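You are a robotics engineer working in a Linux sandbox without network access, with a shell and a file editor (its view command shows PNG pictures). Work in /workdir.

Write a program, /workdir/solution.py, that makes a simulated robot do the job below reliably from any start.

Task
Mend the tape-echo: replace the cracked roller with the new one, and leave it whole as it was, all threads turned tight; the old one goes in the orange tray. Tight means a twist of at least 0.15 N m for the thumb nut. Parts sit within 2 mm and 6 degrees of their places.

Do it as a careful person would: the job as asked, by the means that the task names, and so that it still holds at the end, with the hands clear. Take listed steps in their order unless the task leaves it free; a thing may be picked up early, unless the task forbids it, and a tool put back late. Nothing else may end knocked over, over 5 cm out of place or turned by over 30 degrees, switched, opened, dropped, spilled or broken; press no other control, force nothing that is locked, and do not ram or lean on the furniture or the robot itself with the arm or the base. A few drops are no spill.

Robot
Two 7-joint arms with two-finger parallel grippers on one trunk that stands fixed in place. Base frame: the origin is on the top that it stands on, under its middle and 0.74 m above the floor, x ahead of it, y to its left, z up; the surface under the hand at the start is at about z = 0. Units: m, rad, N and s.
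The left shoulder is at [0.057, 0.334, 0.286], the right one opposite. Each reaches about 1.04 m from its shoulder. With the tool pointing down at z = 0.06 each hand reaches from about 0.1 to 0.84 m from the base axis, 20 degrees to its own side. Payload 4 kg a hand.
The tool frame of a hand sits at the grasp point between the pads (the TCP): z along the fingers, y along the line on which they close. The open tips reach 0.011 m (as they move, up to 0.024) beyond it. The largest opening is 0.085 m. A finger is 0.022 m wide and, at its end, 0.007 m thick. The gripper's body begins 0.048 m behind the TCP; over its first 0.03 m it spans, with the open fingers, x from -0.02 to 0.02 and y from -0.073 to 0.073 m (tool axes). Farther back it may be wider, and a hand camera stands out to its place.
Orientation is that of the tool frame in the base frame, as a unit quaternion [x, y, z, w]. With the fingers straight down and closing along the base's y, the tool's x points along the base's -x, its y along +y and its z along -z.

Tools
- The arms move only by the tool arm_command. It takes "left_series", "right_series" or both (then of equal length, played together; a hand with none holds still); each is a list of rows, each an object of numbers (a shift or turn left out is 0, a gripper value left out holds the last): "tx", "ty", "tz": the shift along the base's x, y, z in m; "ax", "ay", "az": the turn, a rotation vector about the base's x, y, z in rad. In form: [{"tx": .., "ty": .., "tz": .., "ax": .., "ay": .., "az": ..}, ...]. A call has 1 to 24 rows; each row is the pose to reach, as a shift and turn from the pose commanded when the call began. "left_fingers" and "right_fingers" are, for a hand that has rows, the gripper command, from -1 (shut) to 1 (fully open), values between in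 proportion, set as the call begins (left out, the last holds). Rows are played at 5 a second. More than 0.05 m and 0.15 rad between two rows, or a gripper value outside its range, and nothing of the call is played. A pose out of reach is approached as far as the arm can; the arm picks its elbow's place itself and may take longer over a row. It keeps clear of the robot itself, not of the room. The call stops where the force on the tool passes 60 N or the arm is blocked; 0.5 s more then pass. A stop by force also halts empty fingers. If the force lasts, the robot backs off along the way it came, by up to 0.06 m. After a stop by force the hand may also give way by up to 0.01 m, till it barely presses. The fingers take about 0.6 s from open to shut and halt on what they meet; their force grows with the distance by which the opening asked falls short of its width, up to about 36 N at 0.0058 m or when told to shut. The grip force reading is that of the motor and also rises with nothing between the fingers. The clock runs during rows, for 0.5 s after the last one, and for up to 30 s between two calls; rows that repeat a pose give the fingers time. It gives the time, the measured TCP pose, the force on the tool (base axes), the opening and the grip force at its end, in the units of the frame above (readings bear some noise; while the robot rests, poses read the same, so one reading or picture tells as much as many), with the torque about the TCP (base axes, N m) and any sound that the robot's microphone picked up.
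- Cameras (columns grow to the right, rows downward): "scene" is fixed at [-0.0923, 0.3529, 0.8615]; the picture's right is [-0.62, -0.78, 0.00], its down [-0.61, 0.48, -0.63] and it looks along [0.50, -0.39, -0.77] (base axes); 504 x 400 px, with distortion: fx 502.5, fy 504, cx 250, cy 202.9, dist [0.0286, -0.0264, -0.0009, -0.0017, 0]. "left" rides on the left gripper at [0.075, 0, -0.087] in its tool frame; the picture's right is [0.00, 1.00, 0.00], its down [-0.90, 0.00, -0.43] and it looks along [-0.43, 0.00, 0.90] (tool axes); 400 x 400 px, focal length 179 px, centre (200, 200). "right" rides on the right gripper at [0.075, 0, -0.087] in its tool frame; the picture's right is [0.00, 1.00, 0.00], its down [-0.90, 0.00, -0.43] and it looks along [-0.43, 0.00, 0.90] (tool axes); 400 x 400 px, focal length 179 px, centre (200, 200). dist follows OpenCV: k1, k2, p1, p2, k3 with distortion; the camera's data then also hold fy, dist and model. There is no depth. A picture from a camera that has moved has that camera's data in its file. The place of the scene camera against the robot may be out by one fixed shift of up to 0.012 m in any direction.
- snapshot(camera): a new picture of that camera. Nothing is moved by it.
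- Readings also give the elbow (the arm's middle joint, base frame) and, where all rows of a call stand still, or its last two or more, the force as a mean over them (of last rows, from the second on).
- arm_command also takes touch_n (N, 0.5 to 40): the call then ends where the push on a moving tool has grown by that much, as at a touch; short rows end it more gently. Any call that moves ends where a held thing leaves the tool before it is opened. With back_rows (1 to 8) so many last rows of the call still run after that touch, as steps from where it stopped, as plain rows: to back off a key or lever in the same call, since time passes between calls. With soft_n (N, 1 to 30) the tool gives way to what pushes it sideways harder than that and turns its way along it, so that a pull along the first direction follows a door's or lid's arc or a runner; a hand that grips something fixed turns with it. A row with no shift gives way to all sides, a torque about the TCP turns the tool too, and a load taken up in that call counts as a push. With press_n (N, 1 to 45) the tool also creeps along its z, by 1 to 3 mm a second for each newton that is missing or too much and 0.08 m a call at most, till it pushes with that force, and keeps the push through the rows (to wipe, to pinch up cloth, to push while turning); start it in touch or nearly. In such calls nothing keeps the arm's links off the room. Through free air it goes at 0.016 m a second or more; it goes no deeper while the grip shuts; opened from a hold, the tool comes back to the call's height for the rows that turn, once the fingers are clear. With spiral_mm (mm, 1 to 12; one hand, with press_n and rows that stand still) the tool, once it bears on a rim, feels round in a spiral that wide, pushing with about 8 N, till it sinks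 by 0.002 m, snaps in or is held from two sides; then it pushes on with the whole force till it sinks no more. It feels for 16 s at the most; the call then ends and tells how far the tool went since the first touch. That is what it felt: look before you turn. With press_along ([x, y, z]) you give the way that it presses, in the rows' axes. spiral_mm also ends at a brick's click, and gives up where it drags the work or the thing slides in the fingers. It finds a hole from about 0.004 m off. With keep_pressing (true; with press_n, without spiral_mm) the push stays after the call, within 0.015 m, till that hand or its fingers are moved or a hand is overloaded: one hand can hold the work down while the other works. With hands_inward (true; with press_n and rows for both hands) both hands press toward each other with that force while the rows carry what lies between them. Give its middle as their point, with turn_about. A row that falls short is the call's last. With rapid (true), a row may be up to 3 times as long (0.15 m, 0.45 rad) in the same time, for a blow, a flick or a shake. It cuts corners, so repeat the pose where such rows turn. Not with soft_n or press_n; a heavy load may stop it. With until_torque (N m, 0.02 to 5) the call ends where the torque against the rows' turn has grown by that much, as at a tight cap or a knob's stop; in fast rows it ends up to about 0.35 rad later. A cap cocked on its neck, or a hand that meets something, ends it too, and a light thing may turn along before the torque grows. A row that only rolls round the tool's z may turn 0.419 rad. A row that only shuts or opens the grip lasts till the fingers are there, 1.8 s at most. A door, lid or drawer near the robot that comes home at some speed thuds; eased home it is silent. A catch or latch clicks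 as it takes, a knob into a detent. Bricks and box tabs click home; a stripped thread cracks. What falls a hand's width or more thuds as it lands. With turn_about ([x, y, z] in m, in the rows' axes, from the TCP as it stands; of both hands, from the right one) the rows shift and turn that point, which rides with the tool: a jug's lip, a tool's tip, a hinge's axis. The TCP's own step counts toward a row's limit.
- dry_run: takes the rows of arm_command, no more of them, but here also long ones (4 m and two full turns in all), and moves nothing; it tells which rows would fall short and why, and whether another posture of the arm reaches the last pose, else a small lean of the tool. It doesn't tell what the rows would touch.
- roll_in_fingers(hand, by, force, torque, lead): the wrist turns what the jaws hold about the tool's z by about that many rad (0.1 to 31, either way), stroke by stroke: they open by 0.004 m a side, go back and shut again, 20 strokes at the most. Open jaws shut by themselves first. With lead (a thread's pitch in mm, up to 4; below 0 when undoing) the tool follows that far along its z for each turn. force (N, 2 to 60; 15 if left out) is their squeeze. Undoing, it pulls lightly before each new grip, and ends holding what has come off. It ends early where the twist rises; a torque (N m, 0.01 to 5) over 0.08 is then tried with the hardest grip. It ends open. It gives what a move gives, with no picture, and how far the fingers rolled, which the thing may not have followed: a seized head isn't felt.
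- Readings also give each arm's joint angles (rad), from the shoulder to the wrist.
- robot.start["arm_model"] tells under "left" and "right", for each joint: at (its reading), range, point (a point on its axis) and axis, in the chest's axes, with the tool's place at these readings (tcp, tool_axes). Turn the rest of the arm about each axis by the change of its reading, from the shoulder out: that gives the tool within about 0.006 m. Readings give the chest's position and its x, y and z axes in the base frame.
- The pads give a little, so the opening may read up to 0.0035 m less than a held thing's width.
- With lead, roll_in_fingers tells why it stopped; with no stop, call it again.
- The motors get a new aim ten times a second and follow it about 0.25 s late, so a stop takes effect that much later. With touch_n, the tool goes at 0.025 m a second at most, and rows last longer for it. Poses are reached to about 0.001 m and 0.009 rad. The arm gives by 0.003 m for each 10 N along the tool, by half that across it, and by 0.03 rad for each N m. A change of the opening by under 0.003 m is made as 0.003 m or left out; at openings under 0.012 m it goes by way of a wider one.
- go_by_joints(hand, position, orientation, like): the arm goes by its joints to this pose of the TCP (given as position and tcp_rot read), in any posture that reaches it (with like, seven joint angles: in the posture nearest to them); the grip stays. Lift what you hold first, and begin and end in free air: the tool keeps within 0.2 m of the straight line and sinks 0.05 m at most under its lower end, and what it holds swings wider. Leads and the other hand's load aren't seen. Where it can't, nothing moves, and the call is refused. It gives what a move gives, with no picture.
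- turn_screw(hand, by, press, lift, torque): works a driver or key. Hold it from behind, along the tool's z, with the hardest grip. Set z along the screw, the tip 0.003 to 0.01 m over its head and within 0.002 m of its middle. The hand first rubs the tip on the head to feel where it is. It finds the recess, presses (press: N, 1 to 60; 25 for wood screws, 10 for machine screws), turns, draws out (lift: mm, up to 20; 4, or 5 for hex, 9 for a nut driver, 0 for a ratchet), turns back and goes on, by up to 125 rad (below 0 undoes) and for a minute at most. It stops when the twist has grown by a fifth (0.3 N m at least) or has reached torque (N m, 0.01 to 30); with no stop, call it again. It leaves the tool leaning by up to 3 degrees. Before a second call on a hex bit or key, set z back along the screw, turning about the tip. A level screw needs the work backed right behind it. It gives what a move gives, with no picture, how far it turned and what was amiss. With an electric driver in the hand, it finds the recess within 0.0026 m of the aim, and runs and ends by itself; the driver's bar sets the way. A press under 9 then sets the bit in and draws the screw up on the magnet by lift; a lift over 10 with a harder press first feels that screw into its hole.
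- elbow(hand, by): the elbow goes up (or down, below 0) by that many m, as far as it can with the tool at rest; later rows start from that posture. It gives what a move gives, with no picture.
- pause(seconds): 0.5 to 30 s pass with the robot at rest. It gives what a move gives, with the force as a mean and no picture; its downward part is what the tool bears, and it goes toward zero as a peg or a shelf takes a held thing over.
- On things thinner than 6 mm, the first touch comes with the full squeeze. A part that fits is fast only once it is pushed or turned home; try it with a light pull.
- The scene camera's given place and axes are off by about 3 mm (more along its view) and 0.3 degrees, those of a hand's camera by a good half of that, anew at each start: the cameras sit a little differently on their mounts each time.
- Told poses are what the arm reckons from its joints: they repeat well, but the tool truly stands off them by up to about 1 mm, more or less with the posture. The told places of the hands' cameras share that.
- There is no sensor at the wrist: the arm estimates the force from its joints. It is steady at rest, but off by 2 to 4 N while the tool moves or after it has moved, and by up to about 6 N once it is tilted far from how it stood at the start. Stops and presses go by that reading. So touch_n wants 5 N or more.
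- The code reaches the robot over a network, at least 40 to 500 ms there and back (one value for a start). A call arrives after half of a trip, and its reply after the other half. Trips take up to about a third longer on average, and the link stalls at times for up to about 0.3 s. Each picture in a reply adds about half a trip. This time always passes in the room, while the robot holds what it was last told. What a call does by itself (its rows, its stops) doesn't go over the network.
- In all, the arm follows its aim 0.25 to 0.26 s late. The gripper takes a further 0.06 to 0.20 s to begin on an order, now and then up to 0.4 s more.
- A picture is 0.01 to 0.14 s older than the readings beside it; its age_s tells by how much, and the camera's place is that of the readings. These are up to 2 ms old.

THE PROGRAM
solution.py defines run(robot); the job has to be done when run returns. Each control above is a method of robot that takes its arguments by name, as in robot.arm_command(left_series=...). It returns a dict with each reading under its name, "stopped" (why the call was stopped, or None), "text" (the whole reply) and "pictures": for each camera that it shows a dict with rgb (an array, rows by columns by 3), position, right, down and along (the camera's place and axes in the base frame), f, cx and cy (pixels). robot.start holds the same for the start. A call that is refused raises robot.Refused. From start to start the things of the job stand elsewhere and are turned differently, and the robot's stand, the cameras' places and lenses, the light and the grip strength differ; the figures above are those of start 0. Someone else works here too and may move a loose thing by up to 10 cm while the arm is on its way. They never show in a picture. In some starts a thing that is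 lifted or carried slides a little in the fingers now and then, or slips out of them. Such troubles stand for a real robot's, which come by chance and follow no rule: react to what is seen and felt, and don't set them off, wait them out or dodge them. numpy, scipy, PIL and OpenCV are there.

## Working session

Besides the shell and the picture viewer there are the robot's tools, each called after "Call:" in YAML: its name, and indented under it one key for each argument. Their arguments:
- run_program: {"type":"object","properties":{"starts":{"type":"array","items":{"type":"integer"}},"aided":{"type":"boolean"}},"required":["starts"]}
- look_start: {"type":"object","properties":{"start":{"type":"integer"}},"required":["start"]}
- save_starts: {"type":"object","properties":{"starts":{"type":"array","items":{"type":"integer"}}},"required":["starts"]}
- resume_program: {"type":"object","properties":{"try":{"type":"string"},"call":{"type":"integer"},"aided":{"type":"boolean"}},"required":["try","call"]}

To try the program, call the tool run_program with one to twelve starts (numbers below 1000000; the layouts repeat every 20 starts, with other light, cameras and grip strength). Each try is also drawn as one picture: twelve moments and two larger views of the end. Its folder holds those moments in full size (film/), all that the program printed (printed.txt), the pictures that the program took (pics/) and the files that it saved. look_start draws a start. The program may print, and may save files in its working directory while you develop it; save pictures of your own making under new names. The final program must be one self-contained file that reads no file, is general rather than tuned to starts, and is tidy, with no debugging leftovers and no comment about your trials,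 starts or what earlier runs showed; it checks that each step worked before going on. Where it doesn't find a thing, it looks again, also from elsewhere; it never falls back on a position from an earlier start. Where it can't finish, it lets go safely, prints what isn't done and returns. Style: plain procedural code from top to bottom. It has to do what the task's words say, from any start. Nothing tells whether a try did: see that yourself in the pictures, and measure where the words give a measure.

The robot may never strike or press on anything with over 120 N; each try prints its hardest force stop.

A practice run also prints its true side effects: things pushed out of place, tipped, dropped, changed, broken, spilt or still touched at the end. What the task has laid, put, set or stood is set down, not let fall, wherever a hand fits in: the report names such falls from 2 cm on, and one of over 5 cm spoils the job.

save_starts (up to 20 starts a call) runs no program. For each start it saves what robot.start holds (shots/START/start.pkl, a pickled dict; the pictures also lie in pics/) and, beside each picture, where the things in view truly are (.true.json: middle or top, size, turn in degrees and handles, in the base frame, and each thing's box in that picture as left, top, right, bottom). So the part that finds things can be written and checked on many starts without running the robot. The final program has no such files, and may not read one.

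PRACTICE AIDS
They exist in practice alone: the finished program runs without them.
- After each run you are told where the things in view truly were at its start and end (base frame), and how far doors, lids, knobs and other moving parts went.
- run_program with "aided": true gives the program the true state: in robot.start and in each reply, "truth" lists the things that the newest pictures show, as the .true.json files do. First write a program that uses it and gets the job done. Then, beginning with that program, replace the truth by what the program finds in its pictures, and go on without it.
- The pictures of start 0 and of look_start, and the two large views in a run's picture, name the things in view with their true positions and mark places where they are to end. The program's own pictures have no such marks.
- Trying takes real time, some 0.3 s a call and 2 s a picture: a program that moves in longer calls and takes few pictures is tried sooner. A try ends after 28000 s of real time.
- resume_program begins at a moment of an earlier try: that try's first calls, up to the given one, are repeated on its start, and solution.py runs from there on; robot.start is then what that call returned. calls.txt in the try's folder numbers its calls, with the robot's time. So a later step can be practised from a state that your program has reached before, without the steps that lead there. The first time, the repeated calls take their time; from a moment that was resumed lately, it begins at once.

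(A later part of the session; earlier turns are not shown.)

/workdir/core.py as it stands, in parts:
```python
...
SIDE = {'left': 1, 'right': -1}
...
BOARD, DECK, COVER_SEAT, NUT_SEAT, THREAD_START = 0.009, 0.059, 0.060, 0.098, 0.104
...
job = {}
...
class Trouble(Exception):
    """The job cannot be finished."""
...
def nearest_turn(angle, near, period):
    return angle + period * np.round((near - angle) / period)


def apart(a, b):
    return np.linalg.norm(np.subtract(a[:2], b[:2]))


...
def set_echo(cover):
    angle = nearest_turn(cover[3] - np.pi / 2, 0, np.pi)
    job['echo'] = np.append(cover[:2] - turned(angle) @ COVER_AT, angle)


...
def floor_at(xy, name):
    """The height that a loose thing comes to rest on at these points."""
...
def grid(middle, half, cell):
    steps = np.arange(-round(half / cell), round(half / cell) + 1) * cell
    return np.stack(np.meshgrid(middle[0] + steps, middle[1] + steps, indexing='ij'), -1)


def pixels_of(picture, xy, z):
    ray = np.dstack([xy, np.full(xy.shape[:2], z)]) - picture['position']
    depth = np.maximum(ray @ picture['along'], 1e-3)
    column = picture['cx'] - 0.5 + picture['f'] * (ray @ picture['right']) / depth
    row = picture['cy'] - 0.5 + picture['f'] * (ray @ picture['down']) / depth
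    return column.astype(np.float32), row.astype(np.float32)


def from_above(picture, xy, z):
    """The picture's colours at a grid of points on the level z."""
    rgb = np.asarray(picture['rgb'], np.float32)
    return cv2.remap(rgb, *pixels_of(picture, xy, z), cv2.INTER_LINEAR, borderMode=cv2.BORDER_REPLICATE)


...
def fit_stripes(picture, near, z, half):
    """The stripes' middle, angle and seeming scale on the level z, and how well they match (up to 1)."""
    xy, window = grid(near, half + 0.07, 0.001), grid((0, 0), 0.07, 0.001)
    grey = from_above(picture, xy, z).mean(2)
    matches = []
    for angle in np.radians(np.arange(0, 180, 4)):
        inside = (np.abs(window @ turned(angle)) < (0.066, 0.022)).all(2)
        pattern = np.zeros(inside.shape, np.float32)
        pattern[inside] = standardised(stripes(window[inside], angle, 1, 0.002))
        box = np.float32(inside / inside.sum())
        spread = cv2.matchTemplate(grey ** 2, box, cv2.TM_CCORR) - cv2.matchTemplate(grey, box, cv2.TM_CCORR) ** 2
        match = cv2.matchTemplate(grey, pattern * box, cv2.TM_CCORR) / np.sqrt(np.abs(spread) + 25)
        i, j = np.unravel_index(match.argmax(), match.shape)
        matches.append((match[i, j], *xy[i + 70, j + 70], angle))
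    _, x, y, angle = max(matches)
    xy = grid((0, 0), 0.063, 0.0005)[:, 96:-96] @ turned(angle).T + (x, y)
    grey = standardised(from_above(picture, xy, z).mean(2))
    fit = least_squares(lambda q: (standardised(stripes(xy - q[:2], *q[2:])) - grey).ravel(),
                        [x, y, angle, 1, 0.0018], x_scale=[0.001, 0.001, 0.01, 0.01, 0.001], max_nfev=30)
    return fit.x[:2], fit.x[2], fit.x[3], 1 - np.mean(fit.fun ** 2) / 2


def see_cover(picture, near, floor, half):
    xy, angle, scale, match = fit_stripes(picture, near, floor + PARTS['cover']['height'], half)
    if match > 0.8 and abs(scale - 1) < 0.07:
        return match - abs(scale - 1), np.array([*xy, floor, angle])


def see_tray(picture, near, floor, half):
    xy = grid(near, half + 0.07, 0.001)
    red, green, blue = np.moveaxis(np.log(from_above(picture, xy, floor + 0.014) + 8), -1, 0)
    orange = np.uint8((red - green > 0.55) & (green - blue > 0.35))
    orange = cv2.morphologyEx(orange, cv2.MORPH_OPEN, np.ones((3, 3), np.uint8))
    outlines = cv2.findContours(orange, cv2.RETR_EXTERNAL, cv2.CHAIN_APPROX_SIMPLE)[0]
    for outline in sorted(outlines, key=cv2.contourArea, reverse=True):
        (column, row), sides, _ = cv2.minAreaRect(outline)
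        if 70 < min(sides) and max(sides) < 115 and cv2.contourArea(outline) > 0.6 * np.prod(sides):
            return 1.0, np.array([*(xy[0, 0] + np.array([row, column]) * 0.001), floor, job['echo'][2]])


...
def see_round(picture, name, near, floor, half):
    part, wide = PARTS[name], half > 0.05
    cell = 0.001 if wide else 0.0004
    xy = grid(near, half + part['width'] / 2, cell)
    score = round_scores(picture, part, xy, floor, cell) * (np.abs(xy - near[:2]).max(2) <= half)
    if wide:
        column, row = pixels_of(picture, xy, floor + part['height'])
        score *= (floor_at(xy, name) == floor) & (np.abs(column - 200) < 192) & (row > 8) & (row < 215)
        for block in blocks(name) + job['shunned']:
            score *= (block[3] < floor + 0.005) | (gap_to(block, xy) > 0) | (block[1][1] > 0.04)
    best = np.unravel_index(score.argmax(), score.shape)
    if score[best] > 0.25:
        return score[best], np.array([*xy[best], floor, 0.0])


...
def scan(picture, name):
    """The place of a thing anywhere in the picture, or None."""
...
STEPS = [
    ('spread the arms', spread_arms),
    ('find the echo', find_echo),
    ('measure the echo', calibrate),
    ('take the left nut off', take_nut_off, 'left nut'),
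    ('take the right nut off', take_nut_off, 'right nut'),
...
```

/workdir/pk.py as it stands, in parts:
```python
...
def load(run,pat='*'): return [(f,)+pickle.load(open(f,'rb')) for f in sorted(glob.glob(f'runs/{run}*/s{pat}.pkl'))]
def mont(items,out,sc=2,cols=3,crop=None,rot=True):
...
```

```bash
cd /workdir; ls runs; ls runs/008_start0 | head -50; cat runs/008_start0/calls.txt | tail -10; python3 - <<'E'
import pk
for f,p,t,r in pk.load('008_start0')[:2]:
    print(f,p.keys()); print(t); print({k:v for k,v in r.items() if k!='truth'})
E
```

```text
002_start0
003_start0
004_start0
005_start0
006_start0
006_start8
007_start1
007_start11
007_start12
007_start14
007_start16
007_start17
007_start2
007_start3
007_start4
007_start6
007_start7
007_start8
008_start0
009_start0
010_start0
011_start0
calls.txt
film
film.png
pics
printed.txt
s001_left_cap.pkl
s002_left_cap.pkl
s003_left_cap.pkl
s004_left_capgrip.pkl
s005_left_cappull.pkl
s006_left_capheld.pkl
s007_left_caplying.pkl
s008_left_spacer.pkl
s009_left_spacer.pkl
s010_left_spacergrip.pkl
s011_left_spacerpull.pkl
s012_left_spacerheld.pkl
s013_left_spacerlying.pkl
s014_left_roller.pkl
s015_left_roller.pkl
s016_left_rollergrip.pkl
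s017_left_rollerpull.pkl
s018_left_rollerheld.pkl
s019_left_tray.pkl
s020_left_rollerlying.pkl
s021_left_spindle.pkl
s022_left_spindle.pkl
s023_left_spindle.pkl
solution.py
139 260.5 s arm_command
140 263.2 s arm_command
141 263.3 s snapshot
142 265.7 s arm_command
143 265.7 s snapshot
144 268.2 s arm_command
145 268.2 s snapshot
146 270.1 s arm_command
147 270.2 s snapshot
148 273.1 s arm_command
runs/008_start0/s001_left_cap.pkl dict_keys(['position', 'right', 'down', 'along', 'f', 'cx', 'cy', 'age_s', 'rgb'])
[{'name': 'new roller', 'centre': [0.368, 0.181, 0.015], 'size': [0.028, 0.028, 0.012], 'yaw': -14.0, 'tilt': 0, 'foot_top_z': [0.009, 0.021]}, {'name': 'brass spacer', 'centre': [0.256, -0.025, 0.079], 'size': [0.019, 0.019, 0.006], 'yaw': -90.0, 'tilt': 0, 'foot_top_z': [0.076, 0.082]}, {'name': 'head cover', 'centre': [0.225, -0.16, 0.028], 'size': [0.192, 0.056, 0.038], 'yaw': -180.0, 'tilt': 0, 'foot_top_z': [0.009, 0.047]}, {'name': 'spindle cap', 'centre': [0.256, -0.025, 0.087], 'size': [0.016, 0.016, 0.01], 'yaw': -90.0, 'tilt': 0, 'foot_top_z': [0.082, 0.092]}, {'name': 'thumb nut', 'centre': [0.213, -0.235, 0.016], 'size': [0.024, 0.024, 0.014], 'yaw': 2.0, 'tilt': 0, 'foot_top_z': [0.009, 0.023]}, {'name': 'thumb nut', 'centre': [0.275, -0.235, 0.016], 'size': [0.024, 0.024, 0.014], 'yaw': 121.0, 'tilt': 0, 'foot_top_z': [0.009, 0.023]}, {'name': 'cracked roller', 'centre': [0.256, -0.025, 0.07], 'size': [0.028, 0.028, 0.012], 'yaw': -90.0, 'tilt': 0, 'foot_top_z': [0.064, 0.076]}, {'name': 'orange tray', 'top': [0.37, -0.205, 0.013], 'size': [0.08, 0.07], 'yaw': -90.0}, {'name': 'echo blend knob', 'centre': [0.334, -0.05, 0.067], 'handles': [[0.334, -0.05, 0.068]], 'moves': 'turns', 'axis': [0.0, 0.0, -1.0], 'pivot': [0.334, -0.05, 0.059], 'now': 0.0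, 'shut_open': [-135.0, 135.0]}, {'name': 'echo speed knob', 'centre': [0.333, 0.02, 0.067], 'handles': [[0.333, 0.02, 0.068]], 'moves': 'turns', 'axis': [0.0, 0.0, -1.0], 'pivot': [0.333, 0.02, 0.059], 'now': 0.0, 'shut_open': [-135.0, 135.0]}, {'name': 'tape echo', 'centre': [0.274, 0.02, 0.06], 'size': [0.26, 0.17, 0.101], 'yaw': -90.0, 'tilt': 0, 'foot_top_z': [0.009, 0.11]}, {'name': 'green parts board', 'centre': [0.285, 0.02, 0.005], 'size': [0.58, 0.29, 0.009], 'yaw': -90.0, 'tilt': 0, 'foot_top_z': [0.0, 0.009]}, {'name': 'echo repeats knob', 'centre': [0.333, 0.09, 0.067], 'handles': [[0.333, 0.09, 0.068]], 'moves': 'turns', 'axis': [0.0, 0.0, -1.0], 'pivot': [0.333, 0.09, 0.059], 'now': 0.0, 'shut_open': [-135.0, 135.0]}, {'name': 'scrap tray', 'centre': [0.37, -0.205, 0.021], 'size': [0.09, 0.08, 0.024], 'yaw': -90.0, 'tilt': 0, 'foot_top_z': [0.009, 0.033]}, {'name': 'leaflet', 'centre': [0.554, -0.048, 0.133], 'size': [0.42, 0.193, 0.265], 'yaw': -88.0, 'tilt': 0, 'foot_top_z': [0.0, 0.265]}]
{'stopped': None, 'text': "clock: 220.5\nleft_position: [0.2555, -0.0245, 0.1497]\nleft_tcp_rot: [0.218, 0.976, 0.0, 0.001]\nleft_force: [-0.2, -0.2, -0.4]\nleft_moment: [0.19, -0.09, 0.04]\nleft_finger_gap: 0.0356\nleft_finger_force: 0.0\nleft_joint angles: [0.321, 0.763, -1.208, 1.861, 0.806, 1.114, 1.742]\nleft_elbow: [0.3349, 0.2481, 0.594]\nright_position: [0.38, -0.519, 0.3603]\nright_tcp_rot: [0.297, 0.955, -0.001, -0.001]\nright_force: [0.3, 1.3, -0.3]\nright_moment: [-0.27, -0.14, 0.11]\nright_finger_gap: 0.0851\nright_finger_force: 0.0\nright_joint angles: [-0.698, 0.15, -0.192, 1.527, 0.03, 1.47, 3.042]\nright_elbow: [0.1041, -0.3743, 0.702]\nleft joints allow a turn about the tool's z of: [1.745, -6.283]\nchest position: [-0.0, 0.0002, 0.2859]\nchest axes: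 [[1.0, 0.0, 0.0], [0.0, 1.0, 0.0], [0.0, 0.0, 1.0]]", 'clock': 220.5, 'left_position': [0.2555, -0.0245, 0.1497], 'left_tcp_rot': [0.218, 0.976, 0.0, 0.001], 'left_force': [-0.2, -0.2, -0.4], 'left_moment': [0.19, -0.09, 0.04], 'left_finger_gap': 0.0356, 'left_finger_force': 0.0, 'left_joint angles': [0.321, 0.763, -1.208, 1.861, 0.806, 1.114, 1.742], 'left_elbow': [0.3349, 0.2481, 0.594], 'right_position': [0.38, -0.519, 0.3603], 'right_tcp_rot': [0.297, 0.955, -0.001, -0.001], 'right_force': [0.3, 1.3, -0.3], 'right_moment': [-0.27, -0.14, 0.11], 'right_finger_gap': 0.0851, 'right_finger_force': 0.0, 'right_joint angles': [-0.698, 0.15, -0.192, 1.527, 0.03, 1.47, 3.042], 'right_elbow': [0.1041, -0.3743, 0.702], "left joints allow a turn about the tool's z of": [1.745, -6.283], 'chest position': [-0.0, 0.0002, 0.2859], 'chest axes': [[1.0, 0.0, 0.0], [0.0, 1.0, 0.0], [0.0, 0.0, 1.0]]}
runs/008_start0/s002_left_cap.pkl dict_keys(['position', 'right', 'down', 'along', 'f', 'cx', 'cy', 'age_s', 'rgb'])
[{'name': 'new roller', 'centre': [0.368, 0.181, 0.015], 'size': [0.028, 0.028, 0.012], 'yaw': -14.0, 'tilt': 0, 'foot_top_z': [0.009, 0.021]}, {'name': 'brass spacer', 'centre': [0.256, -0.025, 0.079], 'size': [0.019, 0.019, 0.006], 'yaw': -90.0, 'tilt': 0, 'foot_top_z': [0.076, 0.082]}, {'name': 'head cover', 'centre': [0.225, -0.16, 0.028], 'size': [0.192, 0.056, 0.038], 'yaw': -180.0, 'tilt': 0, 'foot_top_z': [0.009, 0.047]}, {'name': 'spindle cap', 'centre': [0.256, -0.025, 0.087], 'size': [0.016, 0.016, 0.01], 'yaw': -90.0, 'tilt': 0, 'foot_top_z': [0.082, 0.092]}, {'name': 'thumb nut', 'centre': [0.213, -0.235, 0.016], 'size': [0.024, 0.024, 0.014], 'yaw': 2.0, 'tilt': 0, 'foot_top_z': [0.009, 0.023]}, {'name': 'thumb nut', 'centre': [0.275, -0.235, 0.016], 'size': [0.024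, 0.024, 0.014], 'yaw': 121.0, 'tilt': 0, 'foot_top_z': [0.009, 0.023]}, {'name': 'cracked roller', 'centre': [0.256, -0.025, 0.07], 'size': [0.028, 0.028, 0.012], 'yaw': -90.0, 'tilt': 0, 'foot_top_z': [0.064, 0.076]}, {'name': 'orange tray', 'top': [0.37, -0.205, 0.013], 'size': [0.08, 0.07], 'yaw': -90.0}, {'name': 'echo blend knob', 'centre': [0.334, -0.05, 0.067], 'handles': [[0.334, -0.05, 0.068]], 'moves': 'turns', 'axis': [0.0, 0.0, -1.0], 'pivot': [0.334, -0.05, 0.059], 'now': 0.0, 'shut_open': [-135.0, 135.0]}, {'name': 'tape echo', 'centre': [0.274, 0.02, 0.06], 'size': [0.26, 0.17, 0.101], 'yaw': -90.0, 'tilt': 0, 'foot_top_z': [0.009, 0.11]}, {'name': 'echo speed knob', 'centre': [0.333, 0.02, 0.067], 'handles': [[0.333, 0.02, 0.068]], 'moves': 'turns', 'axis': [0.0, 0.0, -1.0], 'pivot': [0.333, 0.02, 0.059], 'now': 0.0, 'shut_open': [-135.0, 135.0]}, {'name': 'green parts board', 'centre': [0.285, 0.02, 0.005], 'size': [0.58, 0.29, 0.009], 'yaw': -90.0, 'tilt': 0, 'foot_top_z': [0.0, 0.009]}, {'name': 'echo repeats knob', 'centre': [0.333, 0.09, 0.067], 'handles': [[0.333, 0.09, 0.068]], 'moves': 'turns', 'axis': [0.0, 0.0, -1.0], 'pivot': [0.333, 0.09, 0.059], 'now': 0.0, 'shut_open': [-135.0, 135.0]}, {'name': 'scrap tray', 'centre': [0.37, -0.205, 0.021], 'size': [0.09, 0.08, 0.024], 'yaw': -90.0, 'tilt': 0, 'foot_top_z': [0.009, 0.033]}, {'name': 'leaflet', 'centre': [0.554, -0.048, 0.133], 'size': [0.42, 0.193, 0.265], 'yaw': -88.0, 'tilt': 0, 'foot_top_z': [0.0, 0.265]}]
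{'stopped': None, 'text': "clock: 221.9\nleft_position: [0.2552, -0.0252, 0.1345]\nleft_tcp_rot: [0.218, 0.976, 0.0, 0.001]\nleft_force: [-0.8, 0.4, -0.2]\nleft_moment: [-0.04, -0.26, 0.03]\nleft_finger_gap: 0.0297\nleft_finger_force: 0.0\nleft_joint angles: [0.34, 0.784, -1.18, 1.88, 0.834, 1.08, 1.719]\nleft_elbow: [0.339, 0.2409, 0.588]\nright_position: [0.38, -0.5191, 0.3603]\nright_tcp_rot: [0.297, 0.955, -0.001, -0.001]\nright_force: [0.2, 1.2, -0.4]\nright_moment: [-0.28, -0.15, 0.1]\nright_finger_gap: 0.0851\nright_finger_force: 0.1\nright_joint angles: [-0.698, 0.15, -0.192, 1.527, 0.03, 1.47, 3.042]\nright_elbow: [0.1041, -0.3743, 0.702]\nleft joints allow a turn about the tool's z of: [1.745, -6.283]\nchest position: [-0.0, 0.0002, 0.2859]\nchest axes: [[1.0, 0.0, 0.0], [0.0, 1.0, 0.0], [0.0, 0.0, 1.0]]", 'clock': 221.9, 'left_position': [0.2552, -0.0252, 0.1345], 'left_tcp_rot': [0.218, 0.976, 0.0, 0.001], 'left_force': [-0.8, 0.4, -0.2], 'left_moment': [-0.04, -0.26, 0.03], 'left_finger_gap': 0.0297, 'left_finger_force': 0.0, 'left_joint angles': [0.34, 0.784, -1.18, 1.88, 0.834, 1.08, 1.719], 'left_elbow': [0.339, 0.2409, 0.588], 'right_position': [0.38, -0.5191, 0.3603], 'right_tcp_rot': [0.297, 0.955, -0.001, -0.001], 'right_force': [0.2, 1.2, -0.4], 'right_moment': [-0.28, -0.15, 0.1], 'right_finger_gap': 0.0851, 'right_finger_force': 0.1, 'right_joint angles': [-0.698, 0.15, -0.192, 1.527, 0.03, 1.47, 3.042], 'right_elbow': [0.1041, -0.3743, 0.702], "left joints allow a turn about the tool's z of": [1.745, -6.283], 'chest position': [-0.0, 0.0002, 0.2859], 'chest axes': [[1.0, 0.0, 0.0], [0.0, 1.0, 0.0], [0.0, 0.0, 1.0]]}
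```

```bash
cd /workdir; cat > dev.py <<'E'


# ================================================================ DEV WRAPPER
import pickle, time, traceback
RESUME = None
STOP_AFTER = None
MAX_CALLS, MAX_CLOCK = 900, 1300
D = dict(n=0, k=0, truth=None, t0=None, last=None, errs=[])
TRUE = {'left nut': 'thumb nut', 'right nut': 'thumb nut', 'old roller': 'cracked roller', 'new roller': 'new roller',
        'spacer': 'brass spacer', 'cap': 'spindle cap', 'cover': 'head cover', 'tray': 'scrap tray'}


def log(*a):
    with open('log.txt', 'a') as f:
        print(*a, file=f)


class Proxy:
    def __init__(s, robot):
        s.robot, s.start, s.Refused = robot, robot.start, robot.Refused
        D['t0'] = robot.start['clock']; D['last'] = robot.start; D['truth'] = robot.start.get('truth')

    def __getattr__(s, k):
        def call(**kw):
            D['n'] += 1
            if D['n'] > MAX_CALLS or D['last']['clock'] - D['t0'] > MAX_CLOCK:
                raise SystemExit('budget')
            try:
                r = getattr(s.robot, k)(**kw)
            except s.Refused as e:
                log(f"{D['n']} REFUSED {k} {e} {kw}")
                raise
            if 'truth' in r:
                D['truth'] = r['truth']
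            if k == 'snapshot':
                D['k'] += 1
                return r
            D['last'] = r
            h = job['hand']
            skip = ('left_', 'right_', 'chest', 'clock', 'left joints', 'right joints')
            extra = [l for l in r['text'].split('\n') if not l.startswith(skip)]
            m = measured_of(r, h)
            opts = {a: (round(b, 2) if isinstance(b, float) else b) for a, b in kw.items() if 'series' not in a and a != 'hand'}
            n = len(kw.get(h + '_series', []))
            z = Rotation.from_quat(r[h + '_tcp_rot']).apply([0, 0, 1])
            log(f"{D['n']} [{r['clock']:.1f}|{time.time() % 1e4:.0f}] {k[:4]} {h[0]} n{n} {np.round(m[:3], 4).tolist()} y={np.degrees(m[3]):.1f} l={np.degrees(np.hypot(z[0], z[1])):.1f}"
                f" F={r[h + '_force']} g={r[h + '_finger_gap']} ff={r[h + '_finger_force']} {opts or ''} {extra or ''}")
            return r
        return call


def measured_of(r, h):
    x, y, _ = Rotation.from_quat(r[h + '_tcp_rot']).apply([-1, 0, 0])
    return np.append(r[h + '_position'], nearest_turn(np.arctan2(y, x), SIDE[h] * (2.0 - r[h + '_joint angles'][6]), 2 * np.pi))


_look, _see, _see_round, _run = look, see, see_round, run


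def look():
    p = _look()
    state = {k: v for k, v in job.items() if k not in ('robot', 'reading')}
    ok, jpg = cv2.imencode('.png', np.asarray(p['rgb'])[..., ::-1])
    pickle.dump((p, D['truth'], dict(job=state, step=D.get('step'), clock=D['last']['clock'])), open(f"s{D['k']:03d}.pkl", 'wb'))
    return p


def see_round(*a):
    hit = _see_round(*a)
    D.setdefault('scores', []).append(None if hit is None else round(float(hit[0]), 2))
    return hit


def see(picture, name, near, floors, half):
    t = time.process_time(); D['scores'] = []
    place = _see(picture, name, near, floors, half)
    true = [x for x in D['truth'] or [] if x['name'] == TRUE[name]]
    ref = near if place is None else place
    true = min(true, key=lambda x: apart(x['centre'], ref), default=None)
    err = None if true is None or place is None else np.round((place[:2] - true['centre'][:2]) * 1000, 1).tolist()
    log(f"   SEE s{D['k']:03d} {name} half={half:.3f} floors={np.round(floors, 3).tolist()} -> {None if place is None else np.round(place, 4).tolist()} {D['scores']} err={err}"
        f" true={true and (true['centre'], true['tilt'])} {time.process_time() - t:.1f}s")
    return place


def wrap(index, label, step):
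    def go(*a):
        D['step'] = label
        state = {k: v for k, v in job.items() if k not in ('robot', 'reading')}
        pickle.dump((D['n'], state), open(f'state{index:02d}.pk', 'wb'))
        log(f"=== {index} {label} (after call {D['n']})")
        if STOP_AFTER is not None and index > STOP_AFTER:
            raise Trouble('dev stop')
        step(*a)
    return go


_print = print
def print(*a, **k):
    if 'file' not in k:
        log('PRINT', *a)
    _print(*a, **k)


def run(robot):
    STEPS[:] = [(s[0], wrap(i, s[0], s[1]), *s[2:]) for i, s in enumerate(STEPS)]
    if RESUME:
        def restore():
            job.update(pickle.loads(RESUME[1]))
        STEPS[:] = [('restore', restore)] + STEPS[RESUME[0]:]
    try:
        _run(Proxy(robot))
    except Exception:
        print(traceback.format_exc())
    print('calls', D['n'], 'clock', D['last']['clock'])
E
cat > mk.py <<'E'
"""mk.py [stop=N] [resume=RUN:INDEX] [extra=file]"""
import sys, pickle, glob
a = dict(x.split('=') for x in sys.argv[1:])
dev = open('dev.py').read()
if 'stop' in a: dev = dev.replace('STOP_AFTER = None', f"STOP_AFTER = {a['stop']}")
if 'resume' in a:
    run, i = a['resume'].split(':')
    n, st = pickle.load(open(glob.glob(f'runs/{run}*/state{int(i):02d}.pk')[0], 'rb'))
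    dev = dev.replace('RESUME = None', f"RESUME = ({i}, {pickle.dumps(st)!r})")
    print('resume after own call', n)
src = open('core.py').read() + dev + (open(a['extra']).read() if 'extra' in a else '')
compile(src, 'solution.py', 'exec')
open('solution.py', 'w').write(src)
E
python3 mk.py; python3 -m pyflakes core.py 2>&1 | head
cat > t5.py <<'E'
import core, pk, numpy as np, time, glob
from core import *
for run in ['007_start1','007_start2','007_start8','007_start17']:
    L = pk.load(run+'/../'+run)
    L = [x for x in L]
    job.clear(); job.update({'hand':'left','held':None,'aim':{'left':np.array([.3,0,.2,0])},'places':{},'seats':{},'shunned':[]})
    pics=[x[1] for x in L[:2]]
    t=time.time()
    hits=[see_cover(p,p['position']+(0.07,0,0),COVER_SEAT,0.24) for p in pics]
    print(run,[h and (round(h[0],2),h[1].round(4)) for h in hits],round(time.time()-t,1))
    cover=max(filter(None,hits),key=lambda h:h[0])[1]; set_echo(cover); job['places']['cover']=cover
    for name,tn in(('tray','scrap tray'),('new roller','new roller')):
        for x in L[:2]:
            t=time.time()
            pl=scan(x[1],name)
            print('  ',name,None if pl is None else pl.round(3),[y['centre'] for y in x[2] if y['name']==tn],round(time.time()-t,1))
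E
python3 t5.py
```

```text
python3.13: No module named pyflakes
007_start1 [(np.float64(0.98), array([ 0.2629, -0.0282,  0.06  ,  1.5705])), (np.float64(0.98), array([ 0.2629, -0.0306,  0.06  ,  1.5725]))] 1.7
   tray None [[0.37, -0.255, 0.021]] 0.0
   tray [ 0.374 -0.258  0.009  0.002] [[0.37, -0.255, 0.021]] 0.0
   new roller [0.403 0.072 0.009 0.   ] [[0.404, 0.07, 0.015]] 3.3
   new roller [0.404 0.069 0.009 0.   ] [[0.404, 0.07, 0.015]] 3.3
007_start2 [(np.float64(0.97), array([0.2634, 0.1201, 0.06  , 1.5788])), None] 1.7
   tray [ 0.374 -0.106  0.009  0.008] [[0.37, -0.105, 0.021]] 0.0
   tray [ 0.372 -0.106  0.009  0.008] [[0.37, -0.105, 0.021]] 0.0
   new roller [0.397 0.256 0.009 0.   ] [[0.397, 0.255, 0.015]] 3.1
   new roller None [[0.397, 0.255, 0.015]] 3.3
007_start8 [(np.float64(0.93), array([ 0.5393, -0.0399,  0.06  ,  2.5009])), (np.float64(0.97), array([ 0.2638, -0.0793,  0.06  ,  1.5719]))] 1.6
   tray None [[0.37, -0.305, 0.021]] 0.0
   tray None [[0.37, -0.305, 0.021]] 0.0
   new roller [0.412 0.058 0.009 0.   ] [[0.414, 0.06, 0.015]] 3.2
   new roller [0.415 0.061 0.009 0.   ] [[0.414, 0.06, 0.015]] 3.2
007_start17 [(np.float64(0.98), array([0.3089, 0.068 , 0.06  , 1.5671])), (np.float64(0.77), array([0.3151, 0.0486, 0.06  , 1.5669]))] 1.6
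   tray None [[0.42, -0.155, 0.021]] 0.0
   tray [ 0.423 -0.151  0.009 -0.004] [[0.42, -0.155, 0.021]] 0.0
   new roller None [[0.394, 0.237, 0.015]] 3.3
   new roller None [[0.394, 0.237, 0.015]] 3.3
```

```bash
cd /workdir; python3 - <<'E'
import pk
items=[]
for run in ['007_start8','007_start17']:
    L=pk.load(run+'/../'+run)
    for x in L[:2]:
        items.append((x[0][-30:],x[1]['rgb'])); print(x[0],x[1]['position'].round(3))
pk.mont(items,'v/a.png',sc=1.6,cols=2)
E
```

```text
runs/007_start8/../007_start8/s001_left_over.pkl [0.254 0.171 0.406]
runs/007_start8/../007_start8/s002_right_over.pkl [ 0.255 -0.17   0.408]
runs/007_start17/../007_start17/s001_left_over.pkl [0.255 0.171 0.407]
runs/007_start17/../007_start17/s002_right_over.pkl [ 0.255 -0.17   0.408]
```

View /workdir/v/a.png

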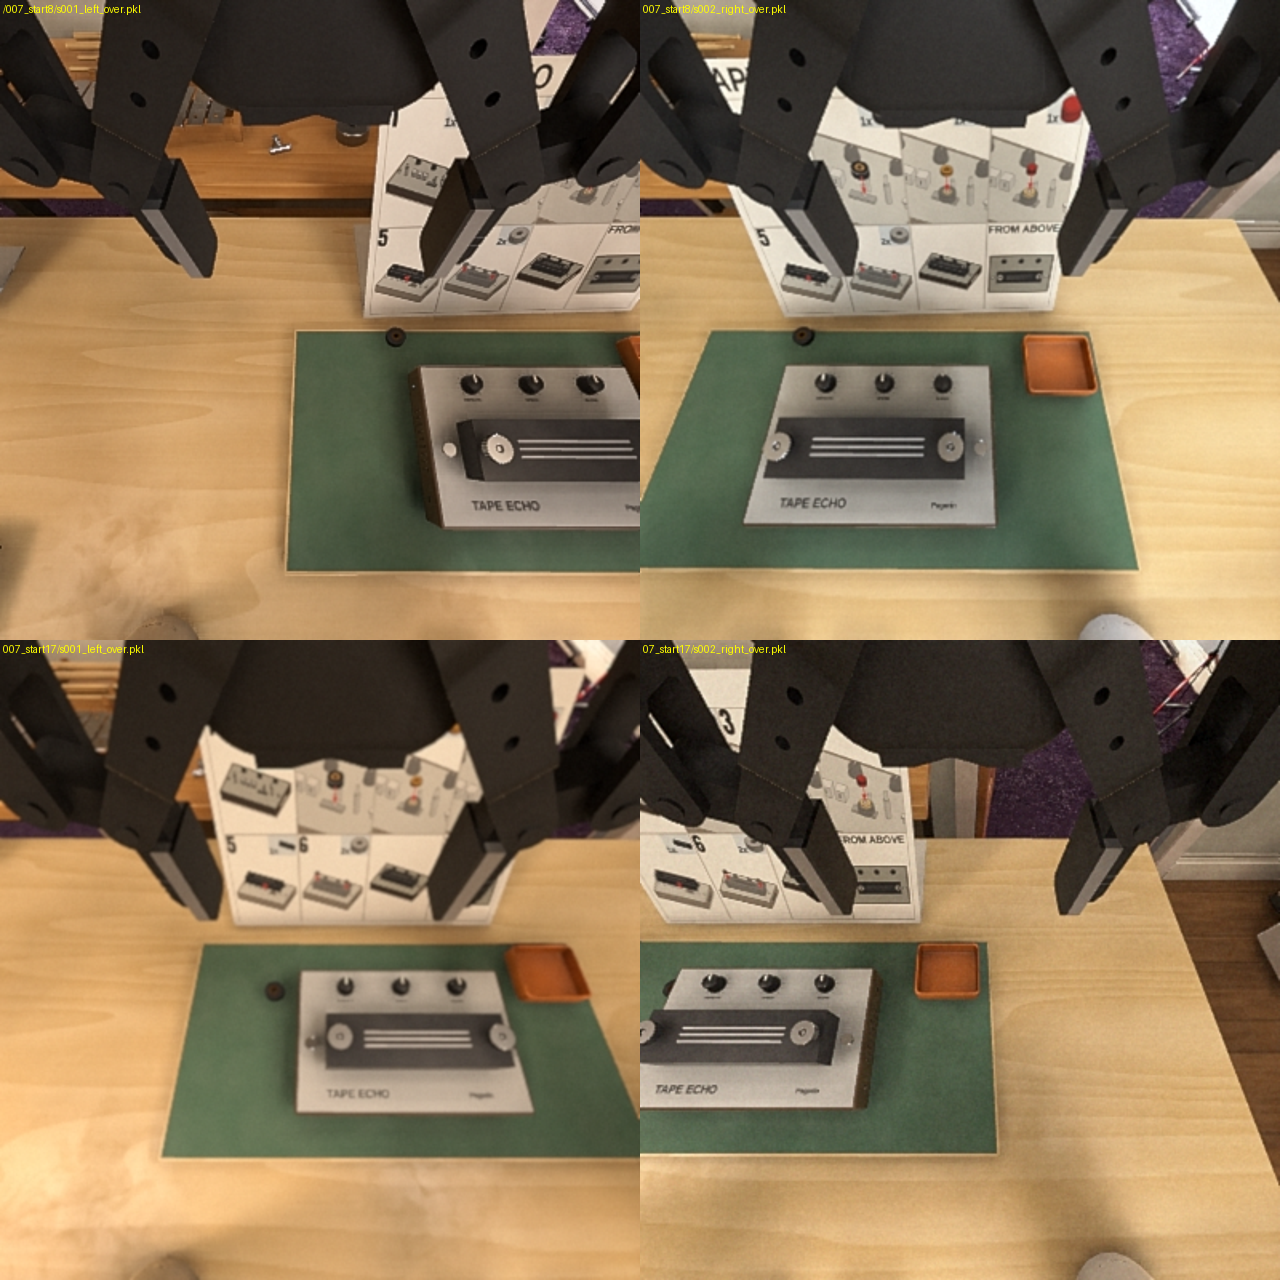

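```bash
cd /workdir; cat > t6.py <<'E'
import core, pk, numpy as np, time, glob, pickle, json
from core import *
items=[]
for k in range(20):
    st=pickle.load(open(f'shots/{k}/start.pkl','rb')); T=json.load(open(f'shots/{k}/pics/000_scene.true.json'))['things']
    for h in('left','right'): items.append((f'{k}{h[0]}',st['pictures'][h],T))
for d in glob.glob('runs/007*'):
    for x in pk.load(d[5:]+'/../'+d[5:])[:2]: items.append((x[0][-22:],x[1],x[2]))
for n,p,T in items:
    t=[x for x in T if x['name']=='scrap tray']
    if not t: continue
    c=np.array(t[0]['centre'])
    xy=grid(c,0.025,0.002); col,row=pixels_of(p,xy,0.013)
    if col.min()<0 or col.max()>399 or row.max()>225 or row.min()<0: continue
    r,g,b=np.moveaxis(np.log(from_above(p,xy,0.013)+8),-1,0)
    xy2=grid(c+[0.075,0,0],0.004,0.002)
    r2,g2,b2=np.moveaxis(np.log(from_above(p,grid(c+[-0.3,0,0],0.02,0.002),0.0)+8),-1,0)
    print(n,'tray',np.percentile(r-g,[2,50]).round(2),np.percentile(g-b,[2,50]).round(2),'table',np.median(r2-g2).round(2),np.median(g2-b2).round(2))
E
python3 t6.py
```

```text
0r tray [0.48 0.51] [0.49 0.56] table -0.24 0.22
1r tray [0.56 0.61] [0.52 0.63] table -0.23 0.22
2r tray [0.63 0.68] [0.61 0.68] table 0.19 0.29
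3r tray [0.5  0.55] [0.5  0.57] table 0.1 0.23
4l tray [0.61 0.63] [0.66 0.73] table 0.23 0.4
4r tray [0.59 0.62] [0.55 0.66] table 0.17 0.29
5r tray [0.56 0.61] [0.43 0.55] table -0.13 0.27
6l tray [0.6  0.62] [0.69 0.77] table 0.17 0.33
6r tray [0.6  0.63] [0.56 0.66] table -0.13 0.26
7l tray [0.52 0.55] [0.58 0.7 ] table 0.16 0.34
7r tray [0.53 0.57] [0.53 0.67] table 0.16 0.3
8l tray [0.57 0.61] [0.53 0.62] table -0.14 0.29
8r tray [0.54 0.57] [0.54 0.63] table -0.2 0.22
9r tray [0.52 0.57] [0.44 0.56] table 0.16 0.27
10l tray [0.52 0.55] [0.56 0.65] table 0.14 0.3
10r tray [0.49 0.52] [0.48 0.62] table 0.08 0.22
11l tray [0.58 0.62] [0.52 0.62] table 0.24 0.34
11r tray [0.66 0.69] [0.63 0.72] table 0.28 0.4
12r tray [0.5  0.53] [0.49 0.56] table 0.1 0.22
13r tray [0.59 0.63] [0.48 0.57] table -0.13 0.25
14r tray [0.54 0.56] [0.57 0.65] table -0.22 0.25
15r tray [0.55 0.6 ] [0.47 0.55] table -0.15 0.21
16r tray [0.48 0.54] [0.39 0.49] table -0.18 0.21
17r tray [0.55 0.6 ] [0.53 0.63] table 0.12 0.3
18l tray [0.58 0.61] [0.65 0.73] table 0.18 0.35
18r tray [0.5  0.54] [0.51 0.61] table -0.21 0.22
19l tray [0.5  0.53] [0.48 0.6 ] table 0.14 0.34
19r tray [0.48 0.53] [0.47 0.58] table 0.14 0.32
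t1/s002_right_over.pkl tray [0.55 0.59] [0.52 0.63] table 0.17 0.35
t16/s001_left_over.pkl tray [0.57 0.61] [0.6  0.69] table 0.19 0.33
16/s002_right_over.pkl tray [0.55 0.6 ] [0.53 0.7 ] table 0.2 0.38
t17/s001_left_over.pkl tray [0.64 0.67] [0.66 0.77] table 0.24 0.4
17/s002_right_over.pkl tray [0.58 0.62] [0.6  0.69] table 0.19 0.33
t8/s002_right_over.pkl tray [0.51 0.56] [0.51 0.59] table 0.04 0.04
t14/s001_left_over.pkl tray [0.6  0.63] [0.62 0.72] table 0.2 0.37
14/s002_right_over.pkl tray [0.56 0.59] [0.67 0.74] table 0.15 0.34
rt2/s001_left_over.pkl tray [0.65 0.69] [0.71 0.85] table 0.16 0.33
t2/s002_right_over.pkl tray [0.65 0.68] [0.68 0.73] table 0.2 0.3
rt3/s001_left_over.pkl tray [0.61 0.64] [0.62 0.7 ] table 0.19 0.32
t3/s002_right_over.pkl tray [0.52 0.55] [0.54 0.65] table 0.12 0.27
rt6/s001_left_over.pkl tray [0.58 0.6 ] [0.61 0.71] table 0.19 0.36
t6/s002_right_over.pkl tray [0.61 0.64] [0.66 0.72] table 0.22 0.35
rt4/s001_left_over.pkl tray [0.62 0.64] [0.66 0.72] table 0.21 0.38
t4/s002_right_over.pkl tray [0.61 0.63] [0.6  0.68] table 0.21 0.33
11/s002_right_over.pkl tray [0.62 0.67] [0.6  0.68] table 0.29 0.4
rt7/s001_left_over.pkl tray [0.55 0.58] [0.63 0.73] table 0.17 0.37
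t7/s002_right_over.pkl tray [0.58 0.6 ] [0.65 0.71] table 0.19 0.34
t12/s001_left_over.pkl tray [0.58 0.62] [0.55 0.66] table 0.18 0.29
12/s002_right_over.pkl tray [0.53 0.55] [0.52 0.61] table 0.11 0.23
```

```bash
cd /workdir; python3 - <<'E'
s=open('core.py').read()
s=s.replace('''def from_above(picture, xy, z):''','''def in_view(picture, xy, z):
    """Which of the points lie in the part of the picture that the fingers leave free."""
    column, row = pixels_of(picture, xy, z)
    return (np.abs(column - 200) < 192) & (row > 8) & (row < 215)


def from_above(picture, xy, z):''')
s=s.replace('''        i, j = np.unravel_index(match.argmax(), match.shape)
        matches.append((match[i, j], *xy[i + 70, j + 70], angle))
''','''        best = np.unravel_index((match * free).argmax(), match.shape)
        matches.append((match[best], *middles[best], angle))
''')
s=s.replace('''    grey = from_above(picture, xy, z).mean(2)
    matches = []
''','''    grey, middles = from_above(picture, xy, z).mean(2), xy[70:-70, 70:-70]
    free = in_view(picture, middles, z)
    matches = []
''')
s=s.replace('''[x, y, angle, 1, 0.0018], x_scale=[0.001, 0.001, 0.01, 0.01, 0.001], max_nfev=30)''','''[x, y, angle, 1, 0.0018], x_scale=[0.001, 0.001, 0.01, 0.01, 0.001], max_nfev=30,
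                        bounds=([-2, -2, -7, 0.5, 0.0005], [2, 2, 7, 2, 0.0035]))''')
s=s.replace('''        column, row = pixels_of(picture, xy, floor + part['height'])
        score *= (floor_at(xy, name) == floor) & (np.abs(column - 200) < 192) & (row > 8) & (row < 215)
''','''        score *= (floor_at(xy, name) == floor) & in_view(picture, xy, floor + part['height'])
''')
s=s.replace("(red - green > 0.55) & (green - blue > 0.35)","(red - green > 0.4) & (green - blue > 0.3)")
open('core.py','w').write(s)
E
sed -i "s/for run in \[.*\]:/for run in [d[5:] for d in sorted(glob.glob('runs\/007*'))]:/" t5.py; python3 t5.py | sed 's/np.float64//g; s/array//g'
```

```text
007_start1 [((0.98), ([ 0.2629, -0.0282,  0.06  ,  1.5705])), ((0.98), ([ 0.2629, -0.0306,  0.06  ,  1.5725]))] 1.6
   tray None [[0.37, -0.255, 0.021]] 0.0
   tray [ 0.371 -0.256  0.009  0.002] [[0.37, -0.255, 0.021]] 0.0
   new roller [0.403 0.072 0.009 0.   ] [[0.404, 0.07, 0.015]] 3.2
   new roller [0.404 0.069 0.009 0.   ] [[0.404, 0.07, 0.015]] 3.2
007_start11 [None, ((0.95), ([ 0.3129, -0.0802,  0.06  ,  1.5726]))] 1.7
   tray None [[0.42, -0.305, 0.021]] 0.0
   tray [ 0.423 -0.308  0.009  0.002] [[0.42, -0.305, 0.021]] 0.0
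   new roller [0.462 0.034 0.009 0.   ] [[0.461, 0.033, 0.015]] 3.1
   new roller None [[0.461, 0.033, 0.015]] 2.8
007_start12 [((0.95), ([0.311 , 0.0709, 0.06  , 1.5678])), ((0.94), ([0.3135, 0.0745, 0.06  , 1.5699]))] 1.5
   tray None [[0.42, -0.155, 0.021]] 0.0
   tray [ 0.422 -0.152  0.009 -0.003] [[0.42, -0.155, 0.021]] 0.0
   new roller [0.418 0.232 0.009 0.   ] [[0.42, 0.232, 0.015]] 2.7
   new roller None [[0.42, 0.232, 0.015]] 2.8
007_start14 [((0.94), ([0.312 , 0.0693, 0.06  , 1.5724])), ((0.96), ([0.3126, 0.0694, 0.06  , 1.5716]))] 1.5
   tray None [[0.42, -0.155, 0.021]] 0.0
   tray [ 0.42  -0.155  0.009  0.001] [[0.42, -0.155, 0.021]] 0.0
   new roller [0.44  0.118 0.009 0.   ] [[0.443, 0.119, 0.015]] 2.9
   new roller None [[0.443, 0.119, 0.015]] 2.8
007_start16 [((0.95), ([ 0.3097, -0.0296,  0.06  ,  1.5664])), ((0.96), ([ 0.314 , -0.0302,  0.06  ,  1.5706]))] 1.5
   tray None [[0.42, -0.255, 0.021]] 0.0
   tray [ 0.423 -0.256  0.009 -0.   ] [[0.42, -0.255, 0.021]] 0.0
   new roller [0.47  0.159 0.009 0.   ] [[0.47, 0.164, 0.015]] 3.4
   new roller None [[0.47, 0.164, 0.015]] 3.5
007_start17 [((0.98), ([0.3089, 0.068 , 0.06  , 1.5671])), ((0.77), ([0.3151, 0.0486, 0.06  , 1.5669]))] 1.9
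   tray None [[0.42, -0.155, 0.021]] 0.0
   tray [ 0.424 -0.15   0.009 -0.004] [[0.42, -0.155, 0.021]] 0.0
   new roller None [[0.394, 0.237, 0.015]] 3.3
   new roller None [[0.394, 0.237, 0.015]] 3.6
007_start2 [((0.97), ([0.2634, 0.1201, 0.06  , 1.5788])), None] 1.9
   tray [ 0.375 -0.106  0.009  0.008] [[0.37, -0.105, 0.021]] 0.0
   tray [ 0.373 -0.106  0.009  0.008] [[0.37, -0.105, 0.021]] 0.0
   new roller [0.397 0.256 0.009 0.   ] [[0.397, 0.255, 0.015]] 3.2
   new roller None [[0.397, 0.255, 0.015]] 3.5
007_start3 [((0.97), ([0.2649, 0.067 , 0.06  , 1.5747])), None] 1.7
   tray None [[0.37, -0.155, 0.021]] 0.0
   tray [ 0.373 -0.154  0.009  0.004] [[0.37, -0.155, 0.021]] 0.0
   new roller [0.346 0.24  0.009 0.   ] [[0.344, 0.244, 0.015]] 3.5
   new roller None [[0.344, 0.244, 0.015]] 3.6
007_start4 [((0.97), ([0.3123, 0.0722, 0.06  , 1.5746])), ((0.78), ([0.3123, 0.0468, 0.06  , 1.5718]))] 1.9
   tray None [[0.42, -0.155, 0.021]] 0.0
   tray [ 0.422 -0.152  0.009  0.004] [[0.42, -0.155, 0.021]] 0.0
   new roller [0.463 0.175 0.009 0.   ] [[0.462, 0.171, 0.015]] 3.4
   new roller None [[0.462, 0.171, 0.015]] 3.4
007_start6 [((0.98), ([0.3135, 0.0685, 0.06  , 1.5714])), ((0.93), ([0.3128, 0.0735, 0.06  , 1.5698]))] 1.7
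   tray None [[0.42, -0.155, 0.021]] 0.0
   tray [ 0.422 -0.152  0.009  0.001] [[0.42, -0.155, 0.021]] 0.0
   new roller [0.45  0.187 0.009 0.   ] [[0.449, 0.188, 0.015]] 3.4
   new roller None [[0.449, 0.188, 0.015]] 3.6
007_start7 [((0.98), ([0.3125, 0.0683, 0.06  , 1.5695])), ((0.96), ([0.313 , 0.0702, 0.06  , 1.5701]))] 1.8
   tray None [[0.42, -0.155, 0.021]] 0.0
   tray [ 0.423 -0.156  0.009 -0.001] [[0.42, -0.155, 0.021]] 0.0
   new roller None [[0.442, 0.121, 0.015]] 3.4
   new roller None [[0.442, 0.121, 0.015]] 3.3
007_start8 [None, ((0.97), ([ 0.2638, -0.0793,  0.06  ,  1.5719]))] 1.8
   tray None [[0.37, -0.305, 0.021]] 0.0
   tray [ 0.373 -0.306  0.009  0.001] [[0.37, -0.305, 0.021]] 0.0
   new roller [0.412 0.058 0.009 0.   ] [[0.414, 0.06, 0.015]] 3.4
   new roller [0.415 0.061 0.009 0.   ] [[0.414, 0.06, 0.015]] 3.5
```

```bash
cd /workdir; cat > mock2.py <<'E'
"""Kinematic fake with true places instead of vision: checks control flow, reach and row limits."""
import sys, pickle, json, os, numpy as np, importlib.util, tempfile
from scipy.spatial.transform import Rotation as Rot
class Refused(Exception): pass
W = {'thumb nut': .024, 'new roller': .028, 'cracked roller': .028, 'brass spacer': .018, 'spindle cap': .0155, 'head cover': .056}
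class Mock:
    Refused = Refused
    def __init__(s, k):
        s.start = pickle.load(open(f'/workdir/shots/{k}/start.pkl', 'rb'))
        s.T = json.load(open(f'/workdir/shots/{k}/pics/000_scene.true.json'))['things']
        s.st = dict(s.start); s.st['text'] = ''; s.st['stopped'] = None; s.n = 0
        s.st['left_joint angles'] = list(s.st['left_joint angles']); s.st['right_joint angles'] = list(s.st['right_joint angles'])
        e = [t for t in s.T if t['name'] == 'tape echo'][0]['centre']; s.e = np.array(e[:2]).round(3)
        g = lambda n: np.array([t for t in s.T if t['name'] == n][0]['centre'][:2])
        try: nr = g('new roller')
        except IndexError: nr = s.e + [0.1, 0.18]
        sp = s.e + [-.0185, -.045]
        s.P = {'cover': [*(s.e + [-.012, 0]), .06, np.pi / 2], 'left nut': [*(s.e + [-.012, .082]), .098, 0], 'right nut': [*(s.e + [-.012, -.082]), .098, 0],
               'tray': [*(s.e + [.095, -.225]), .009, 0], 'new roller': [*nr, .009, 0], 'old roller': [*sp, .064, 0], 'spacer': [*sp, .076, 0], 'cap': [*sp, .082, 0]}
        s.P = {k: np.array(v, float) for k, v in s.P.items()}; s.held = None; s.thread = {'left nut': 38.2, 'right nut': 38.2}
    def arm_command(s, **kw):
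        s.n += 1; s.st = dict(s.st); n = 0; s.st['stopped'] = None; s.st['text'] = ''
        for h, sg in (('left', 1), ('right', -1)):
            rows = kw.get(h + '_series')
            if not rows: continue
            n = len(rows); assert 1 <= n <= 24
            A = np.array([[0] * 6] + [[r.get(k, 0) for k in ('tx', 'ty', 'tz', 'ax', 'ay', 'az')] for r in rows]); D = np.diff(A, axis=0)
            mm = 3 if kw.get('rapid') else 1
            for d in D:
                assert np.linalg.norm(d[:3]) <= 0.05 * mm, d
                assert np.linalg.norm(d[3:]) <= 0.15 * mm or (np.linalg.norm(d[:5]) < 0.001 and abs(d[5]) <= 0.419), d
            p0 = np.array(s.st[h + '_position']); p = p0 + A[-1, :3]
            if h + '_fingers' in kw:
                f = kw[h + '_fingers']; assert -1 <= f <= 1
                gap = (f + 1) / 2 * 0.085
                if gap > 0:
                    if s.held: s.P[s.held][2] = p0[2] - m.PARTS[s.held]['grip']
                    s.held = None
                else:
                    c = [k for k in s.P if k != 'tray' and np.hypot(*(s.P[k][:2] - p0[:2])) < 0.005 and abs(s.P[k][2] + m.PARTS[k]['grip'] - p0[2]) < 0.0035]
                    s.held = c[0] if c else None
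                    if s.held: gap = m.PARTS[s.held]['width'] - 0.0004
                s.st[h + '_finger_gap'] = gap
            if s.held in s.thread and s.P[s.held][2] < 0.1045 and s.P[s.held][2] > 0.09 and abs(s.P[s.held][0] - s.e[0] + .012) < 0.002 and np.hypot(*A[-1, :2]) < 0.002:
                s.thread[s.held] = max(0, s.thread[s.held] - A[-1, 5])
                if s.thread[s.held] > 0: p[2] = 0.104 - s.thread[s.held] / 6283 + 0.026; s.st['stopped'] = 'touch' if 'touch_n' in kw else None
            if 'touch_n' in kw and s.held:
                fl = float(m.floor_at(p[:2], s.held))
                for k, v in m.job['seats'].items():
                    if k == s.held and np.hypot(*(v[:2] - p[:2])) < 0.003: fl = 0.104 if 'nut' in k else v[2]
                if p[2] < fl + m.PARTS[s.held]['grip'] and A[-1, 2] < 0: p[2] = fl + m.PARTS[s.held]['grip']; s.st['stopped'] = 'touch'; s.st['text'] = 'snap'
            s.st[h + '_position'] = list(p)
            if s.held: s.P[s.held] = np.array([p[0], p[1], p[2] - m.PARTS[s.held]['grip'], s.P[s.held][3] + A[-1, 5]])
            for u in np.linspace(0.1, 1, 10):
                d = np.linalg.norm(p0 + u * (p - p0) + [0, 0, 0.31] - np.array([0.057, 0.334 * sg, 0.286]))
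                if not 0.265 < d < 0.71: print('!!!! REACH', s.n, h, p.round(3), round(d, 3), u); break
            s.st[h + '_tcp_rot'] = list((Rot.from_rotvec(A[-1, 3:]) * Rot.from_quat(s.st[h + '_tcp_rot'])).as_quat())
            q = list(s.st[h + '_joint angles']); q[6] = round(q[6] - sg * A[-1, 5], 3); s.st[h + '_joint angles'] = q
        s.st['clock'] += 0.7 + 0.2 * n
        return s.st
    def go_by_joints(s, hand, position, orientation, like):
        s.st = dict(s.st); s.st[hand + '_position'] = position; s.st[hand + '_tcp_rot'] = orientation; s.st[hand + '_joint angles'] = like; return s.st
    def roll_in_fingers(s, hand, **k):
        s.st = dict(s.st); s.st['stopped'] = 'the twist at the wrist rose to the torque asked for'; s.st['clock'] += 11; s.st[hand + '_finger_gap'] = 0.032
        p = s.st[hand + '_position']; s.st[hand + '_position'] = [p[0], p[1], 0.124]; s.held = None
        for k in s.thread:
            if np.hypot(*(s.P[k][:2] - p[:2])) < 0.003: s.P[k][2] = 0.098
        return s.st
    def snapshot(s, camera):
        p = dict(s.start['pictures'][camera]); R = Rot.from_quat(s.st[camera + '_tcp_rot'])
        p.update(position=np.array(s.st[camera + '_position']) + R.apply([.075, 0, -.087]), right=R.apply([0, 1, 0]), down=R.apply([-.9, 0, -.43]), along=R.apply([-.43, 0, .9]))
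        return dict(pictures={camera: p}, stopped=None, text='')
spec = importlib.util.spec_from_file_location('sol', '/workdir/solution.py'); m = importlib.util.module_from_spec(spec); spec.loader.exec_module(m)
os.chdir(tempfile.mkdtemp())
r = Mock(int(sys.argv[1]))
def see(picture, name, near, floors, half):
    p = r.P[name].copy()
    if np.abs(p[:2] - near[:2]).max() < half: 
        p[2] = min(floors, key=lambda f: abs(f - p[2])); return p
m._see = see
m.see_cover = lambda *a: (1, r.P['cover'].copy())
m.fit_stripes = lambda p, *a: (r.P['cover'][:2] + p['position'][:2] * 0, np.pi / 2, 1, 1)
m.run(r)
if len(sys.argv) > 2: print(open('log.txt').read())
E
python3 mk.py; for k in 0 8 2 17; do timeout 200 python3 mock2.py $k; done
```

```text
The echo is mended.
calls 317 clock 492.5999999999988
The echo is mended.
calls 319 clock 491.89999999999884
The echo is mended.
calls 316 clock 490.59999999999883
The echo is mended.
calls 319 clock 493.49999999999875
```

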